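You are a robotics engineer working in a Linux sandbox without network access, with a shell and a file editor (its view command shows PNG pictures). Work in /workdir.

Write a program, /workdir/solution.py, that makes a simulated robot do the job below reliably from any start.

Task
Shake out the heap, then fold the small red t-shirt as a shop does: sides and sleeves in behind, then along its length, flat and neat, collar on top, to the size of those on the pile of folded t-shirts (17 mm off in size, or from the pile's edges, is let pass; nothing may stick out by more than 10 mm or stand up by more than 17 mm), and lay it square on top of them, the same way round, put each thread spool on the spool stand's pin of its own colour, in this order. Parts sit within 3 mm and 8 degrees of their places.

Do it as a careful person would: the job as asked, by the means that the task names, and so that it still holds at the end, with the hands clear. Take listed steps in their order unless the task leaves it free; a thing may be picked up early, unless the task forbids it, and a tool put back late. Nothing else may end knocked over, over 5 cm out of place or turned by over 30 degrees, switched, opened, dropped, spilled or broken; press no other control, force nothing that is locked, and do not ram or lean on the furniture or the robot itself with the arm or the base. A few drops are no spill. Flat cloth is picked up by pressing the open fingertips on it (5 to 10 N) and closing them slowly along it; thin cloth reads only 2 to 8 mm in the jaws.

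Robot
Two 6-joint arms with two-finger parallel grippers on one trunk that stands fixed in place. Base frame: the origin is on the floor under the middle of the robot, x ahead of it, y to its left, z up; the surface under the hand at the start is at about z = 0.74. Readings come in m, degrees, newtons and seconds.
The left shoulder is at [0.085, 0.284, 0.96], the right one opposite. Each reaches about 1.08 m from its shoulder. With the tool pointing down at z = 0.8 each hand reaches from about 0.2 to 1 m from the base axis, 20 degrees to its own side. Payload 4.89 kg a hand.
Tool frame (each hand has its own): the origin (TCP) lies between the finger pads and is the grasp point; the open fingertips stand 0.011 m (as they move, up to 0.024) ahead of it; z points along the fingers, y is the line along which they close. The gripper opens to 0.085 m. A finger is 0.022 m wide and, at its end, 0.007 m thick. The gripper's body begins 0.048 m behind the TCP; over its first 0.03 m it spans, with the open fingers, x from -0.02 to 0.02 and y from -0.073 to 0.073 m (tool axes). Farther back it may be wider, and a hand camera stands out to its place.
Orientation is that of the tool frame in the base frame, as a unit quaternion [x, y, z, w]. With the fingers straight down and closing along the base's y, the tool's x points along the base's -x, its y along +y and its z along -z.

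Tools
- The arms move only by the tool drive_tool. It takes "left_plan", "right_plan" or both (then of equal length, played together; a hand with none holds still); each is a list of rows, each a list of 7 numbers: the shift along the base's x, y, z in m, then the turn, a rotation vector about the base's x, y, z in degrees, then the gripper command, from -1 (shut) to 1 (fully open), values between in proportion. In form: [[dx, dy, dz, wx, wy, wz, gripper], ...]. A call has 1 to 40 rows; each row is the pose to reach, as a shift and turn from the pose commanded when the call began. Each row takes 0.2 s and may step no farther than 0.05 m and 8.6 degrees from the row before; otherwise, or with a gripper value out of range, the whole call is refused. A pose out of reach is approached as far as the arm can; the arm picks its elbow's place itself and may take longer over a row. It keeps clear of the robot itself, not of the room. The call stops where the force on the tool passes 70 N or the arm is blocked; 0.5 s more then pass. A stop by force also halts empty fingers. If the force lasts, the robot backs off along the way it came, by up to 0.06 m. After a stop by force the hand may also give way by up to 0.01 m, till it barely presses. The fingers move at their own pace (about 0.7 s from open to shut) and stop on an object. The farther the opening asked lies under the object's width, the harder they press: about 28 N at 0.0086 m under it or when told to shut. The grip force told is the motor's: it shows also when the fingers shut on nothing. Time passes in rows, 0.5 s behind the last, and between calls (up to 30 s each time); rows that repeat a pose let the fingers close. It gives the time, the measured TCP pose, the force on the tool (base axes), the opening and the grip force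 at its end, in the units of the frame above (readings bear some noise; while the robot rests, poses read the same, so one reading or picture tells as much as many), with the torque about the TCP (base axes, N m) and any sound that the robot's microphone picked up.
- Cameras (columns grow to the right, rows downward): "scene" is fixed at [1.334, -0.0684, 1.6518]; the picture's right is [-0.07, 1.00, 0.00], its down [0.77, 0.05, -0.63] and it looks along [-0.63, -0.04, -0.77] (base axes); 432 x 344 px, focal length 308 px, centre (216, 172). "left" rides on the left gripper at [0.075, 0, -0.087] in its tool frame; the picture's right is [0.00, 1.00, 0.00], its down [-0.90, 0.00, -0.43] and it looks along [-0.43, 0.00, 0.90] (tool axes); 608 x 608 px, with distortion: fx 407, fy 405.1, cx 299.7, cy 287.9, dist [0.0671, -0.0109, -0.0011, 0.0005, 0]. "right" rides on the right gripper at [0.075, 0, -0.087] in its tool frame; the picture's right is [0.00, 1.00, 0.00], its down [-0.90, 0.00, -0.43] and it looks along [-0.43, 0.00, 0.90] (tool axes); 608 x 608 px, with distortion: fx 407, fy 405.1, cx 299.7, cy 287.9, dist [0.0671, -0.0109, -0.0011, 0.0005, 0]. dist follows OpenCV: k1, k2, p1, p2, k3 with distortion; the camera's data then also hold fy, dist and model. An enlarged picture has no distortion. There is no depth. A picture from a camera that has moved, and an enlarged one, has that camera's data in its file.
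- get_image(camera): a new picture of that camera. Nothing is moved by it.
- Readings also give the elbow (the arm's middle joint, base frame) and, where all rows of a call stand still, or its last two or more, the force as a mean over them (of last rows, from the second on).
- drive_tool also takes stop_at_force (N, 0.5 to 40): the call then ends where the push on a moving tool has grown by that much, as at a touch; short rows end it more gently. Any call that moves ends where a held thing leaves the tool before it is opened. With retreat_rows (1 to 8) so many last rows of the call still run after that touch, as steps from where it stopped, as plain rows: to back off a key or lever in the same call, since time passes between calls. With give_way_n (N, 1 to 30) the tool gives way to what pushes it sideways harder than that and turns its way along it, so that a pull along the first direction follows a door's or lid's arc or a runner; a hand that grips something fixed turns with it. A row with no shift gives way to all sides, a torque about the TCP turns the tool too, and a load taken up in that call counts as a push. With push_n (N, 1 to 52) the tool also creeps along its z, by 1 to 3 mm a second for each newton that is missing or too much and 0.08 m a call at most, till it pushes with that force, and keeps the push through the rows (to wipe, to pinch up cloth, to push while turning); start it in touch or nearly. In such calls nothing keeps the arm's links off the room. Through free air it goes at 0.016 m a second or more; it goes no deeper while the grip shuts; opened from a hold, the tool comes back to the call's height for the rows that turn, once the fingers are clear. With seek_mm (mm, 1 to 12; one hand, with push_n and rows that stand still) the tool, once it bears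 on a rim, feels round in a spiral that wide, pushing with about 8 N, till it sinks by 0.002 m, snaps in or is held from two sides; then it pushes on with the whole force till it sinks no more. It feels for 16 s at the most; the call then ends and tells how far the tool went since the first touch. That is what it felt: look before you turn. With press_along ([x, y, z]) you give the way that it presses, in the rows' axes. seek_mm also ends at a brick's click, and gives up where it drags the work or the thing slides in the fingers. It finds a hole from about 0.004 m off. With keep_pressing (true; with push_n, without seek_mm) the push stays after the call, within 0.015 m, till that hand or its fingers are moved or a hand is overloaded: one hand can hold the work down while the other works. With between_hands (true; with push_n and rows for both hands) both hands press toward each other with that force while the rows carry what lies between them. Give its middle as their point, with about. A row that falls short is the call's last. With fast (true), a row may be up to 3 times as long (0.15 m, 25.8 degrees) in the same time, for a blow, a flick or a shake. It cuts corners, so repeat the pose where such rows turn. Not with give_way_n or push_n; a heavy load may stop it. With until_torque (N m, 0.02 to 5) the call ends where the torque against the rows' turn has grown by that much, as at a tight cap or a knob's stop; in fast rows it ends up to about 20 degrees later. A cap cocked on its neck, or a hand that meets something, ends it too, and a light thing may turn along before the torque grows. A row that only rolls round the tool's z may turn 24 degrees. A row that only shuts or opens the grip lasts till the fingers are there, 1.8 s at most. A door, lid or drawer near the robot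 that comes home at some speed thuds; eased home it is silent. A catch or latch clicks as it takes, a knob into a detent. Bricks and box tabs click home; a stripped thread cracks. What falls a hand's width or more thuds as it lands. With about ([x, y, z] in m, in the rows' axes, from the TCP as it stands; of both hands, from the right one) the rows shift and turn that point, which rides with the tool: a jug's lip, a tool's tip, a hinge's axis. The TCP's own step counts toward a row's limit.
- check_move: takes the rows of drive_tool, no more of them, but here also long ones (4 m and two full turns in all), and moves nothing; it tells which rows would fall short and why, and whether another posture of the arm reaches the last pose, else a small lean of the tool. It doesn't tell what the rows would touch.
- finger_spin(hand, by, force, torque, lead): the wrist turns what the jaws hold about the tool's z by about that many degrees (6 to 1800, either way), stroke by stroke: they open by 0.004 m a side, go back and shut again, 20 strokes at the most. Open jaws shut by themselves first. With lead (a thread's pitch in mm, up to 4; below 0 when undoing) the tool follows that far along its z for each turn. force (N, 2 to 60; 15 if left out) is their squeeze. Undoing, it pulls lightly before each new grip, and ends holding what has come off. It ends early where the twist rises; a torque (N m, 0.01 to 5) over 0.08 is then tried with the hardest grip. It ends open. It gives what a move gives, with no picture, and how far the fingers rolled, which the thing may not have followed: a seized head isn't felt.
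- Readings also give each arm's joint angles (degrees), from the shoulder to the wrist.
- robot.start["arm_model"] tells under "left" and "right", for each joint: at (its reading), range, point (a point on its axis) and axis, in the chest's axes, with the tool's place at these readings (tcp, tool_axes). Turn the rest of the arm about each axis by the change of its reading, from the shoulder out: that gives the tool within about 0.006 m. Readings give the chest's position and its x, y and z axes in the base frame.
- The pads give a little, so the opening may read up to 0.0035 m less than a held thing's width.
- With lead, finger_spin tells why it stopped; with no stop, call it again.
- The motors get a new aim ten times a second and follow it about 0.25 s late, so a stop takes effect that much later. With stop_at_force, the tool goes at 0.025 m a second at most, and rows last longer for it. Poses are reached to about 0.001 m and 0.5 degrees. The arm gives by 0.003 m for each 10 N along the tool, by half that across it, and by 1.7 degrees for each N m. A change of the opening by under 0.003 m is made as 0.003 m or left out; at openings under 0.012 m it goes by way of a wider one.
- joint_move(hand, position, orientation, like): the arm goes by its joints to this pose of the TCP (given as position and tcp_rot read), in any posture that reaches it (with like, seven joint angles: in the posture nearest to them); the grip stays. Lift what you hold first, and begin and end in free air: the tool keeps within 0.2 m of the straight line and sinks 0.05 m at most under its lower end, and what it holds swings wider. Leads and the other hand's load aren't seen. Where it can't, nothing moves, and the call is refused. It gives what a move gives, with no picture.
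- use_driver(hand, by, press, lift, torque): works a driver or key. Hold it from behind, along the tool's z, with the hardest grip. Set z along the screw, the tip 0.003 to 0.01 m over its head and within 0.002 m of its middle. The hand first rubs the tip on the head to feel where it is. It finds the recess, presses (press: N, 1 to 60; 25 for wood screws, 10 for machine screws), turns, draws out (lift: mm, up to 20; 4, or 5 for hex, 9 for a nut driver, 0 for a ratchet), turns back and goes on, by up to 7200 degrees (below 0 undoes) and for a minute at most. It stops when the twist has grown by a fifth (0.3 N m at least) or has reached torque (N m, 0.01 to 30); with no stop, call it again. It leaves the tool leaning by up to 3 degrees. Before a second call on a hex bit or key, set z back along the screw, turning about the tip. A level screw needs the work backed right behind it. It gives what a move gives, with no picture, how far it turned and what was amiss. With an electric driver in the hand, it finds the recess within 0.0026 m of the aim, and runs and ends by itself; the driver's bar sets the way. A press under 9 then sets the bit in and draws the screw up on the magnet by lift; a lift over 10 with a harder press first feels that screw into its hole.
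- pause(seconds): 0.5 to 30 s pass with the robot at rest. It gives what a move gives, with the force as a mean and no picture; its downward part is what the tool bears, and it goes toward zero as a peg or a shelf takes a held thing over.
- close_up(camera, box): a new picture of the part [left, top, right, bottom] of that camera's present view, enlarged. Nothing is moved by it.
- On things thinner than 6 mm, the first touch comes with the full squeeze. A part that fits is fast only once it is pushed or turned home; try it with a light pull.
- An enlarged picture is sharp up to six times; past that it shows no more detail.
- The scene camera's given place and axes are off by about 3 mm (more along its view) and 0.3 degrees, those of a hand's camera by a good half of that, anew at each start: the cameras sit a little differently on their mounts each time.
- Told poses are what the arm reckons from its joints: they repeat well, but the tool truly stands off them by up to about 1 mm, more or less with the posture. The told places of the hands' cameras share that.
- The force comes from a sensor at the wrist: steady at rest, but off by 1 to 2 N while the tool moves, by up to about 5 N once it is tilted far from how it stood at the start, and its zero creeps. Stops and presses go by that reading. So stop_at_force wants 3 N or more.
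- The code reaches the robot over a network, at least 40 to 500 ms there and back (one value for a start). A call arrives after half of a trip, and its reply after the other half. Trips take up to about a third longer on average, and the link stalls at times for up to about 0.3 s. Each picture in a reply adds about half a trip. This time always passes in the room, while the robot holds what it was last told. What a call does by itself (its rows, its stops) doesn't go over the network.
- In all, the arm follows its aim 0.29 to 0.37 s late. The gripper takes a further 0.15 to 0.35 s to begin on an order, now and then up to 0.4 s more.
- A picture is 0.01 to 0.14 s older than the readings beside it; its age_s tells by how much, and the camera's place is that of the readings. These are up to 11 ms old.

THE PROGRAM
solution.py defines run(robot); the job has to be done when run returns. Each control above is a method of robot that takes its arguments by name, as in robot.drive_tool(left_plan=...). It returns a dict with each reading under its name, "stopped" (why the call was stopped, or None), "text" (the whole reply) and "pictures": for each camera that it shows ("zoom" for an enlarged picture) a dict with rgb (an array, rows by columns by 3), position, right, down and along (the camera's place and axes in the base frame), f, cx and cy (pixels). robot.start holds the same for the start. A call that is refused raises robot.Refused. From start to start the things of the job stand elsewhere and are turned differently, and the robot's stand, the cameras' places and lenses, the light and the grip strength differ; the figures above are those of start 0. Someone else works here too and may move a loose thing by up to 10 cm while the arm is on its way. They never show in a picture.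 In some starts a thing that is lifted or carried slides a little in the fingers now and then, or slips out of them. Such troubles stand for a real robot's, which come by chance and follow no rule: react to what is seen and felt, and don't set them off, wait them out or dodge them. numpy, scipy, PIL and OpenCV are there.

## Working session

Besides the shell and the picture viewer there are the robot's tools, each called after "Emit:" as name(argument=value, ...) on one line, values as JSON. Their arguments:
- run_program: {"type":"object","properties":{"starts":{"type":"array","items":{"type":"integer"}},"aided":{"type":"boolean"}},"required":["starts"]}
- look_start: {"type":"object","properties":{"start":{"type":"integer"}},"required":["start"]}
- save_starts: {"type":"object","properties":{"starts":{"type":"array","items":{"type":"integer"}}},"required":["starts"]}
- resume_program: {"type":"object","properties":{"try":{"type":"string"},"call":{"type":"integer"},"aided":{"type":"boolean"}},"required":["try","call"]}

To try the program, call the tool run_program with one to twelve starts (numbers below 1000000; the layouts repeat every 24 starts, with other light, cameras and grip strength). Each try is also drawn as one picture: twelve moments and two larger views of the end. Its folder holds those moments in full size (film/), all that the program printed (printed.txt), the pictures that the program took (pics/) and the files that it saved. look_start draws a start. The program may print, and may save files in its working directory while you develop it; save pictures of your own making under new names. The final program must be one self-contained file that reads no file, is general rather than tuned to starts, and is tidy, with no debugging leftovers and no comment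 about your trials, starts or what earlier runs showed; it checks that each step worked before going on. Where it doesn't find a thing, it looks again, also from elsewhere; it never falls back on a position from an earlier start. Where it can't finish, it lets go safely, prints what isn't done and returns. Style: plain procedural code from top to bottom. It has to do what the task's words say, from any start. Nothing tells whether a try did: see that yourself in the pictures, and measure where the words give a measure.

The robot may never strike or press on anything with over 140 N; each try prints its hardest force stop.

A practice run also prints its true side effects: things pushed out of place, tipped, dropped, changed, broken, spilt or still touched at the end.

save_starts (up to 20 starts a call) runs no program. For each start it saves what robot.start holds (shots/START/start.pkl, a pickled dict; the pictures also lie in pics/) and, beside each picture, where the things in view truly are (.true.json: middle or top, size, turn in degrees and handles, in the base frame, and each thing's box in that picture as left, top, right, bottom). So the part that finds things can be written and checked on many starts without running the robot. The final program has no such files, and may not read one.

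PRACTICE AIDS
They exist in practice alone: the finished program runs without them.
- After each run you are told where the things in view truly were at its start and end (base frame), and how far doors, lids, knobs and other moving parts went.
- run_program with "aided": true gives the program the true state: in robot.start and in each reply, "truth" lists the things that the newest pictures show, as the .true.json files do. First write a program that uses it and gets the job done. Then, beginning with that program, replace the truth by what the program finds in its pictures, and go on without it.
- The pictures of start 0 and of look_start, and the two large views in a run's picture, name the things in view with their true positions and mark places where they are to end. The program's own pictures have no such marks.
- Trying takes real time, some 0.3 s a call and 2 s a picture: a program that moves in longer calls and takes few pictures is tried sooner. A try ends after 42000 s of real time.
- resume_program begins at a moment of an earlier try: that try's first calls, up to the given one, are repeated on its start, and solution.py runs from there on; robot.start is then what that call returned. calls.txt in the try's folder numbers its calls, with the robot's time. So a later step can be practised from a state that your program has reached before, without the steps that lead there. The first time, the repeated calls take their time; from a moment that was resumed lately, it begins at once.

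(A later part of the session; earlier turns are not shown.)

View /workdir/view/m.png

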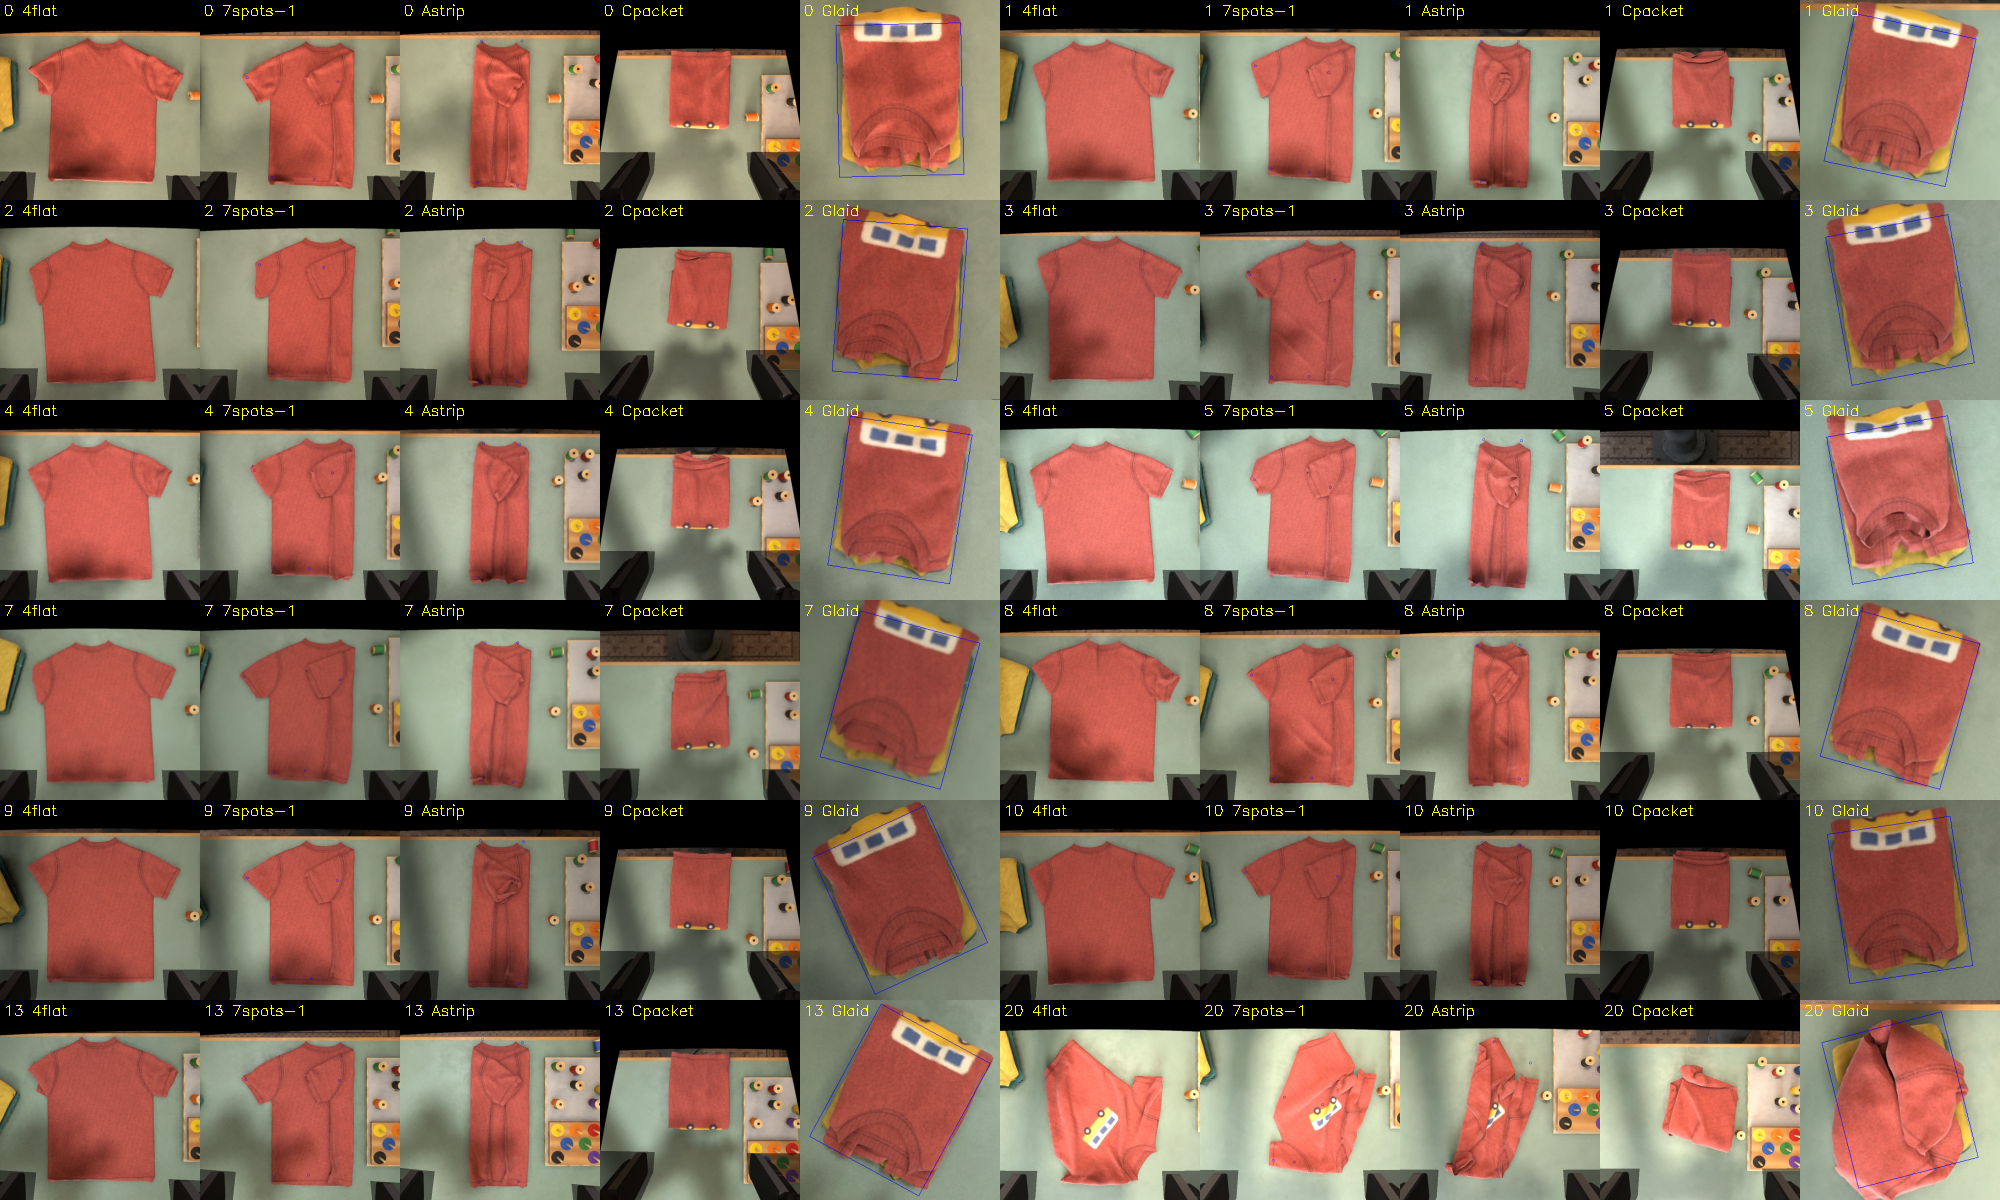

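```bash
cd /workdir; ls; ls dev; wc -l dev/p*.py dev/e9.py dev/harness.py; cat dev/mk.sh; cat dev/p0.py
```

```text
dev
pics
runs
shots
solution.py
start0
view
base.py
cam.py
e1.py
e2.py
e3.py
e4.py
e5.py
e6.py
e7.py
e8.py
e9.py
endstate.py
fake.py
grid.py
harness.py
mk.sh
mont.py
old_p1.py
old_p2.py
p0.py
p1.py
p2.py
p3.py
p4.py
piles.json
sheet.py
stages.py
t1.py
t10.py
t11.py
t12.py
t2.py
t3.py
t4.py
t5.py
t6.py
t7.py
t8.py
t9.py
  274 dev/p0.py
  172 dev/p1.py
  279 dev/p2.py
  127 dev/p3.py
  219 dev/p4.py
   57 dev/e9.py
   94 dev/harness.py
 1222 total
cd /workdir; (cat dev/p0.py dev/p1.py dev/p2.py dev/p3.py dev/p4.py dev/harness.py; echo "_PILE = $(cat dev/piles.json)"; cat dev/$1.py) > solution.py
"""Shake out, fold and stack the red t-shirt, then put the thread spools on their pins."""
import cv2
import numpy as np
from scipy.optimize import linear_sum_assignment
from scipy.spatial.transform import Rotation

HANDS = ("left", "right")
SIDE = {"left": 1, "right": -1}
TABLE = 0.74
PILE = 0.782  # height of the top of the folded shirts
OPEN = 0.085
CAMERA = np.array([0.075, 0.0, -0.087])  # place of a hand's camera in the tool frame

robot = None
aim = {}  # hand -> commanded pose: x, y, z, yaw, lean along x, lean along y, opening
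base = {}  # hand -> foot of the arm
camera_shift = {}  # hand -> measured correction of its camera's place, in the tool frame
reading = {}  # the newest reply


class Stuck(Exception):
    """A step could not be done."""


class Spoiled(Stuck):
    """The shirt did not come to lie as it should."""


# ---------------------------------------------------------------- poses and reach

def unit(v):
    v = np.asarray(v, float)
    return v / max(np.linalg.norm(v), 1e-9)


def along(degrees):
    return np.array([np.cos(np.radians(degrees)), np.sin(np.radians(degrees))])


def bearing(v):
    return float(np.degrees(np.arctan2(v[1], v[0])))


def wrap(degrees, period=360):
    return (degrees + period / 2) % period - period / 2


def pose(xy, z, yaw=0.0, lean=(0.0, 0.0), width=OPEN):
    """Fingers down, turned by yaw, their tips swung by lean (degrees towards x and y)."""
    return np.array([xy[0], xy[1], z, yaw, lean[0], lean[1], width], float)


def moved(p, dx=0.0, dy=0.0, dz=0.0, width=None):
    p = p + np.array([dx, dy, dz, 0, 0, 0, 0])
    if width is not None:
        p[6] = width
    return p


def rotation(p):
    lean = Rotation.from_rotvec([p[5], -p[4], 0], degrees=True)
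    return lean * Rotation.from_euler("z", p[3], degrees=True) * Rotation.from_quat([0, 1, 0, 0])


def fingers(p):
    return rotation(p).apply([0, 0, 1])


def tip_length(width):
    """How far the fingertips stand ahead of the TCP at this opening."""
    return 0.024 - 0.05715 + np.sqrt(0.05715 ** 2 - (width / 2 - 0.0055) ** 2)


def tips_at(xy, z, yaw=0.0, lean=(0.0, 0.0), width=0.0):
    """The pose with the lowest edge of the fingertips at height z over xy."""
    p = pose(xy, z + 0.011 * np.sin(np.radians(np.hypot(*lean))), yaw, lean, width)
    p[:3] -= fingers(p) * tip_length(width)
    return p


def measured(hand):
    """The pose that the hand reports, with its yaw counted on from the commanded one."""
    turn = Rotation.from_quat(reading[hand + "_tcp_rot"])
    z = turn.apply([0, 0, 1])
    lean = unit(z[:2]) * np.degrees(np.arccos(np.clip(-z[2], -1, 1)))
    place = reading[hand + "_position"]
    p = pose(place, place[2], 0, lean, reading[hand + "_width"])
    upright = Rotation.from_rotvec([-lean[1], lean[0], 0], degrees=True) * turn
    before = aim[hand][3] if hand in aim else 0.0
    p[3] = before + wrap(bearing(-upright.apply([1, 0, 0])) - before)
    return p


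def reachable(hand, p):
    """Whether the arm (elbow up, 0.425 and 0.392 m long) takes this pose with some room to spare."""
    z = fingers(p)
    wrist = p[:3] - 0.242 * z - base[hand]
    radius = np.hypot(*wrist[:2])
    if radius < 0.22:
        return False
    heading = bearing(wrist) + SIDE[hand] * np.degrees(np.arcsin(0.134 / radius))
    across = np.append(along(heading + 90), 0)
    forearm_end = wrist - 0.1 * unit(np.cross(z, across)) + SIDE[hand] * 0.134 * across
    return 0.175 < np.linalg.norm(forearm_end) < 0.8 and abs(p[3] - heading) < 168


# ---------------------------------------------------------------- moving

def note(reply):
    reading.clear()
    reading.update(reply)
    return reply


def force(hand):
    return np.array(reading[hand + "_contact_force"], float)


def line(start, end, step=0.045, rows=1):
    """Rows from one pose to another; step is in metres a row."""
    turn = abs(end[3] - start[3]) + np.linalg.norm(end[4:6] - start[4:6])
    rows = max(rows, int(np.ceil(np.linalg.norm(end[:3] - start[:3]) / step)), int(np.ceil(turn / 8.2)))
    return [start + (end - start) * k / rows for k in range(1, rows + 1)]


def route(hand, poses, step=0.045):
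    rows = []
    for p in poses:
        rows += line(rows[-1] if rows else aim[hand], p, step)
    return rows


def play(tracks, **options):
    """Play rows (hand -> list of poses) together. Tells whether they ran to their end."""
    count = max(len(rows) for rows in tracks.values())
    for first in range(0, count, 40):
        plans = {}
        for hand, rows in tracks.items():
            rows = (list(rows) + [rows[-1]] * count)[first:min(first + 40, count)]
            back = rotation(aim[hand]).inv()
            plans[hand + "_plan"] = [
                [float(v) for v in (*(p[:3] - aim[hand][:3]), *(rotation(p) * back).as_rotvec(degrees=True),
                                    np.clip(2 * p[6] / OPEN - 1, -1, 1))] for p in rows]
            aim[hand] = rows[-1].copy()
        note(robot.drive_tool(**plans, **options))
        whole = not reading["stopped"]
        for hand in tracks:
            now = measured(hand)
            now[:3] -= 0.00045 * force(hand) * (np.linalg.norm(force(hand)) > 3)
            off = np.linalg.norm(now[:3] - aim[hand][:3])
            askew = np.degrees((rotation(now) * rotation(aim[hand]).inv()).magnitude())
            if off > 0.012 or askew > 4:
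                whole = False
            if not whole or "push_n" in options or (off > 0.002 and np.linalg.norm(force(hand)) < 3):
                aim[hand][:3] = now[:3]
            if askew > 1 and not whole:
                aim[hand][3:6] = now[3:6]
        if not whole:
            return False
    return True


def move(goals, step=0.045, rows=1, **options):
    """Move the hands (hand -> pose) in straight lines, arriving together."""
    rows = max(len(line(aim[hand], p, step, rows)) for hand, p in goals.items())
    return play({hand: line(aim[hand], p, step, rows) for hand, p in goals.items()}, **options)


# ---------------------------------------------------------------- seeing

def project(pic, points):
    """Pixels at which a picture shows these points."""
    d = np.asarray(points, float) - pic["position"]
    depth = np.maximum(d @ pic["along"], 1e-3)
    x, y = np.clip(d @ pic["right"] / depth, -1.5, 1.5), np.clip(d @ pic["down"] / depth, -1.5, 1.5)
    if pic.get("dist") is not None:
        k1, k2, p1, p2, k3 = pic["dist"]
        r2 = x * x + y * y
        k = 1 + r2 * (k1 + r2 * (k2 + r2 * k3))
        x, y = x * k + 2 * p1 * x * y + p2 * (r2 + 2 * x * x), y * k + p1 * (r2 + 2 * y * y) + 2 * p2 * x * y
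    return np.stack([pic["cx"] + pic["f"] * x, pic["cy"] + pic.get("fy", pic["f"]) * y], -1)


def top_view(pic, centre, half, z=TABLE, res=0.001, hand=True):
    """The picture laid on the level plane at z. Rows run along x, columns along y."""
    origin = np.asarray(centre[:2], float) - half
    steps = [np.arange(int(2 * h / res)) * res for h in np.broadcast_to(half, 2)]
    xy = np.stack(np.meshgrid(*steps, indexing="ij"), -1) + origin
    uv = project(pic, np.dstack([xy, np.full(xy.shape[:2], z)])).astype(np.float32)
    rows, columns = pic["rgb"].shape[:2]
    seen = (uv[..., 0] > 1) & (uv[..., 0] < columns - 2) & (uv[..., 1] > 1) & (uv[..., 1] < rows - 2)
    if hand:  # the open fingers hide the lower corners
        x, y = (uv[..., 0] - pic["cx"]) / pic["f"], (uv[..., 1] - pic["cy"]) / pic["f"]
        seen &= (y < 0.14) | ((np.abs(x) < 0.325 + 0.42 * np.maximum(y - 0.27, 0)) & (y < 0.68))
    rgb = cv2.remap(pic["rgb"], uv[..., 0], uv[..., 1], cv2.INTER_LINEAR)
    return {"rgb": rgb, "seen": seen, "xy": xy, "origin": origin, "res": res, "pic": pic}


def tints(rgb):
    """Redness, yellowness and brightness, the first two free of shading."""
    c = cv2.GaussianBlur(rgb.astype(np.float32), (0, 0), 0.8) + 6
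    return np.log(c[..., 0] / c[..., 1]), np.log(c[..., 1] / c[..., 2]), c.max(-1)


def table_mask(view):
    red, yellow, bright = tints(view["rgb"])
    return (red > -0.3) & (red < 0.16) & (yellow > 0.02) & (yellow < 0.4) & (bright > 55) & view["seen"]


def red_mask(view):
    red, yellow, bright = tints(view["rgb"])
    return (red > 0.28) & (yellow < 0.2 + 0.3 * red) & (bright > 45) & view["seen"]


def yellow_mask(view):
    red, yellow, bright = tints(view["rgb"])
    return (yellow > 0.48) & (red > 0.02) & (red < 0.1 + 0.4 * yellow) & (bright > 60) & view["seen"]


def disc(radius):
    return cv2.getStructuringElement(cv2.MORPH_ELLIPSE, (2 * int(radius) + 1,) * 2)


def largest(mask, view, neck=0.004):
    """The largest patch of a mask with its holes filled; bridges thinner than twice neck are cut."""
    mask = cv2.morphologyEx(mask.astype(np.uint8), cv2.MORPH_OPEN, disc(neck / view["res"]))
    contours = cv2.findContours(mask, cv2.RETR_EXTERNAL, cv2.CHAIN_APPROX_NONE)[0]
    patch = np.zeros_like(mask)
    if contours:
        cv2.drawContours(patch, [max(contours, key=cv2.contourArea)], 0, 1, -1)
    return patch > 0


def outline(mask, view):
    contour = max(cv2.findContours(mask.astype(np.uint8), cv2.RETR_EXTERNAL, cv2.CHAIN_APPROX_NONE)[0], key=len)
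    return contour[:, 0, ::-1] * view["res"] + view["origin"]


def area(mask, view):
    return mask.sum() * view["res"] ** 2


def picture(camera):
    pic = dict(robot.get_image(camera=camera)["pictures"][camera])
    if camera in camera_shift:
        pic["position"] = pic["position"] + rotation(aim[camera]).apply(camera_shift[camera])
    return pic


def viewing(hand, xy, height, yaw=0.0):
    """A pose whose camera sees xy from that height, as nearly from above as the arm can."""
    outward = unit(np.asarray(xy[:2]) - base[hand][:2])
    for slant in sorted(range(-40, 60, 2), key=abs):
        p = pose(xy, TABLE + height, yaw, slant * outward - 12.5 * along(yaw))
        p[:2] -= outward * height * np.tan(np.radians(slant))
        p[:3] -= rotation(p).apply(CAMERA)
        if reachable(hand, p):
            return p
    raise Stuck("a place on the table is out of the cameras' reach")


def look(hand, xy, height, yaw=0.0):
    move({hand: viewing(hand, xy, height, yaw)})
    return picture(hand)


def calibrate(hand, xy, height, locate):
    """Correct a camera's place: seen from two opposite turns of the wrist, its error changes sign."""
    pics = [look(hand, xy, height, SIDE[hand] * yaw) for yaw in (90, -90)]
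    places = [locate(pic) for pic in pics]
    if places[0] is not None and places[1] is not None and np.linalg.norm(places[0] - places[1]) < 0.02:
        shift = rotation(aim[hand]).inv().apply([*(places[0] - places[1]) / 2, 0])
        camera_shift[hand] = camera_shift.get(hand, 0) + shift
    return pics
```

```bash
cd /workdir; cat dev/p1.py
```

```text
# ---------------------------------------------------------------- the table and what is on it

def find_table():
    """Outline of the table top, and rough places of the heap and the pile, from the scene camera."""
    view = top_view(picture("scene"), (0.75, 0.0), np.array([0.65, 1.1]), TABLE, 0.004, hand=False)
    top = largest(table_mask(view), view, 0.012)
    if area(top, view) < 0.2:
        return None
    rows, columns = (np.flatnonzero(top.sum(axis) > share * top.sum(axis).max()) for axis, share in ((1, 0.3), (0, 0.25)))
    low, high = view["xy"][rows[0], columns[0]], view["xy"][rows[-1], columns[-1]]
    inside = np.all((view["xy"] > low) & (view["xy"] < high), -1)
    heap = largest(red_mask(view) & inside, view, 0.016)
    pile = largest(yellow_mask(view) & inside, view, 0.03)
    if area(heap, view) < 0.004 or area(pile, view) < 0.015:
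        return None
    eye = view["pic"]["position"]
    lowered = lambda xy, height: xy + (eye[:2] - xy) * height / (eye[2] - TABLE)
    return {"low": low, "high": high, "heap": lowered(view["xy"][heap].mean(0), 0.04),
            "pile": lowered(view["xy"][pile].mean(0), 0.04)}


def straight(points):
    """Middle and direction of the line that most of the points lie on."""
    vx, vy, x, y = cv2.fitLine(points.astype(np.float32), cv2.DIST_L1, 0, 1e-4, 1e-4).ravel()
    return np.array([x, y], float), np.array([vx, vy], float)


def left_of(u):
    return np.array([-u[1], u[0]])


def block(edge, u):
    """The box round the outline of a folded shirt whose long sides run roughly along u."""
    for _ in range(3):
        a, b = edge @ u, edge @ left_of(u)
        flank = np.abs(a - (a.max() + a.min()) / 2) < 0.33 * np.ptp(a)
        ways = [straight(edge[flank & (side * (b - b[flank].mean()) > 0)])[1] for side in (1, -1)]
        u = unit(sum(way * np.sign(way @ u) for way in ways))
    axes = np.array([u, left_of(u)])
    low, high = (edge @ axes.T).min(0), (edge @ axes.T).max(0)
    return {"centre": (low + high) / 2 @ axes, "u": u, "v": left_of(u), "length": high[0] - low[0], "width": high[1] - low[1]}


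def see_pile(pic, centre):
    """The box round the pile's top shirt, with u pointing to its collar, or None."""
    view = top_view(pic, centre, 0.24, PILE - 0.007)
    mask = largest(yellow_mask(view), view, 0.006)
    if area(mask, view) < 0.02:
        return None
    edge = outline(mask, view)
    _, size, turn = cv2.minAreaRect(edge.astype(np.float32))
    pile = block(edge, along(turn + 90 * (size[1] > size[0])))
    middle = edge[np.abs((edge - pile["centre"]) @ pile["v"]) < 0.01]
    if ((middle.max(0) + middle.min(0)) / 2 - pile["centre"]) @ pile["u"] > 0:  # the neck's notch shortens its end
        pile["u"], pile["v"] = -pile["u"], -pile["v"]
    return pile


def see_lane(pic, centre):
    """The table's near edge (x) and the free lane between the things to the right and left (y), or None."""
    view = top_view(pic, centre, np.array([0.3, 0.45]), TABLE, 0.002)
    ground = largest(table_mask(view), view, 0.004)
    if area(ground, view) < 0.08:
        return None
    x, y = view["xy"][..., 0], view["xy"][..., 1]
    near = np.median([x[column, 0].min() for column in ground.T if column.sum() > 100]) - 0.008
    things = ~table_mask(view) & view["seen"] & (x > near + 0.025) & (x < near + 0.42)
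    things = y[cv2.morphologyEx(things.astype(np.uint8), cv2.MORPH_OPEN, disc(2)) > 0]
    bounds = np.sort([centre[1] - 0.35, centre[1] + 0.35, *things[np.abs(things - centre[1]) < 0.35]])
    widest = np.diff(bounds).argmax()
    return near, bounds[widest], bounds[widest + 1] - 0.008


def survey():
    """Find the table, the heap, the pile and the free lane beside it, where the shirt is to be folded."""
    room = find_table()
    if room is None:
        move({hand: pose((0.4, 0.5 * SIDE[hand]), 1.15) for hand in HANDS})
        room = find_table()
    if room is None:
        raise Stuck("the table with the heap and the pile is not to be seen")
    centre = np.array([room["low"][0] + 0.16, room["pile"][1] + 0.37])
    room["rest"] = pose((0.45, max(centre[1] + 0.42, 0.25)), 1.05)
    move({"left": room["rest"]})
    lane = see_lane(look("right", centre, 0.56), centre) or see_lane(look("right", centre + [0.05, 0], 0.5), centre)
    if lane is None or lane[2] - lane[1] < 0.36:
        raise Stuck("there is no free place on the table to fold the shirt")
    room["near"], room["right"], room["left"] = lane
    room["collar"] = np.array([max(room["near"] + 0.025, 0.345), min((lane[1] + lane[2]) / 2, lane[2] - 0.25)])
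    calibrate("right", room["pile"], 0.46, lambda pic: (see_pile(pic, room["pile"]) or {}).get("centre"))
    look_at_pile(room)
    return room


def look_at_pile(room):
    for height in (0.44, 0.52, 0.56):
        pile = see_pile(look("right", room["pile"], height), room["pile"])
        if pile:
            settled = np.linalg.norm(pile["centre"] - room["pile"]) < 0.04
            room["pile"], room["stack"] = pile["centre"], pile
            if settled:
                return
    raise Stuck("the pile of folded shirts is not to be seen")


def see_shirt(pic, centre, room, z):
    """The red shirt's patch and outline on the level plane at z, or None."""
    view = top_view(pic, centre, 0.36, z)
    x, y = view["xy"][..., 0], view["xy"][..., 1]
    inside = (x > room["near"] - 0.002) & (x < room["near"] + 0.69) & (y > room["low"][1] - 0.02)
    red = red_mask(view)
    mask = largest(red & inside, view, 0.002)
    if area(mask, view) < 0.008:
        return None
    view.update(mask=mask, edge=outline(mask, view), points=view["xy"][mask], area=area(mask, view))
    view["whole"] = not (cv2.dilate(mask.astype(np.uint8), disc(4)).astype(bool) & ~view["seen"]).any()
    view["print"] = area(mask & ~red, view)  # how much of the front's print shows
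    return view


def look_at_shirt(room, centre, height=0.56, z=TABLE + 0.003):
    """The shirt from above; where it isn't seen whole, from a better place."""
    shirt, centre = None, np.asarray(centre, float)
    for elsewhere in (room["collar"] + [0.25, 0], room["heap"], room["pile"], centre):
        move({"left": room["rest"], "right": viewing("right", centre, height)})
        seen = see_shirt(picture("right"), centre, room, z)
        if seen and (seen["whole"] or shirt):
            return seen
        shirt = seen or shirt
        centre = (seen["edge"].min(0) + seen["edge"].max(0)) / 2 - [0.03, 0] if seen else elsewhere
        height = 0.56
    if shirt is None:
        raise Stuck("the red shirt is not to be seen")
    return shirt


def farthest_tips(shirt):
    """Grip points at the two tips of the outline that lie farthest apart, the left one first."""
    hull = cv2.convexHull(shirt["edge"].astype(np.float32))[:, 0].astype(float)
    gaps = np.linalg.norm(hull[:, None] - hull[None], axis=-1)
    spots = []
    for tip in hull[list(np.unravel_index(gaps.argmax(), gaps.shape))]:
        near = shirt["points"][np.linalg.norm(shirt["points"] - tip, axis=1) < 0.04]
        spots.append(tip + 0.014 * unit(near.mean(0) - tip))
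    return sorted(spots, key=lambda spot: -spot[1])


def measure(shirt):
    """Axes (u towards the hem, v to the left) and landmarks of a shirt that lies with its collar nearest."""
    edge, u = shirt["edge"], np.array([1.0, 0.0])
    for _ in range(3):
        a, b = edge @ u, edge @ left_of(u)
        body = (a > a.max() - 0.45 * np.ptp(a)) & (a < a.max() - 0.12 * np.ptp(a))
        sides = {hand: straight(edge[body & (SIDE[hand] * (b - b[body].mean()) > 0)]) for hand in HANDS}
        u = unit(sum(way * np.sign(way @ u) for _, way in sides.values()))
    v, a = left_of(u), edge @ u
    middle = (sides["left"][0] + sides["right"][0]) / 2
    upper = edge[a < a.min() + 0.5 * np.ptp(a)]
    hem = {hand: edge[(edge @ (u + SIDE[hand] * v)).argmax()] for hand in HANDS}
    end = edge[(a > a.max() - 0.05) & (edge @ v < hem["left"] @ v - 0.02) & (edge @ v > hem["right"] @ v + 0.02)]
    across = straight(end)[1] if len(end) > 40 else v
    return {"u": u, "v": v, "across": across * np.sign(across @ v), "collar": middle + u * (a.min() - middle @ u),
            "length": np.ptp(a), "width": (sides["left"][0] - sides["right"][0]) @ v, "hem": hem,
            "cuff": {hand: upper[(upper @ (SIDE[hand] * v - 0.2 * u)).argmax()] for hand in HANDS}}


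def side_point(shirt, shape, side, distance):
    """The point of the left (1) or right (-1) edge at this distance from the collar."""
    edge = shirt["edge"][np.abs((shirt["edge"] - shape["collar"]) @ shape["u"] - distance) < 0.004]
    return edge[(side * edge @ shape["v"]).argmax()]
```

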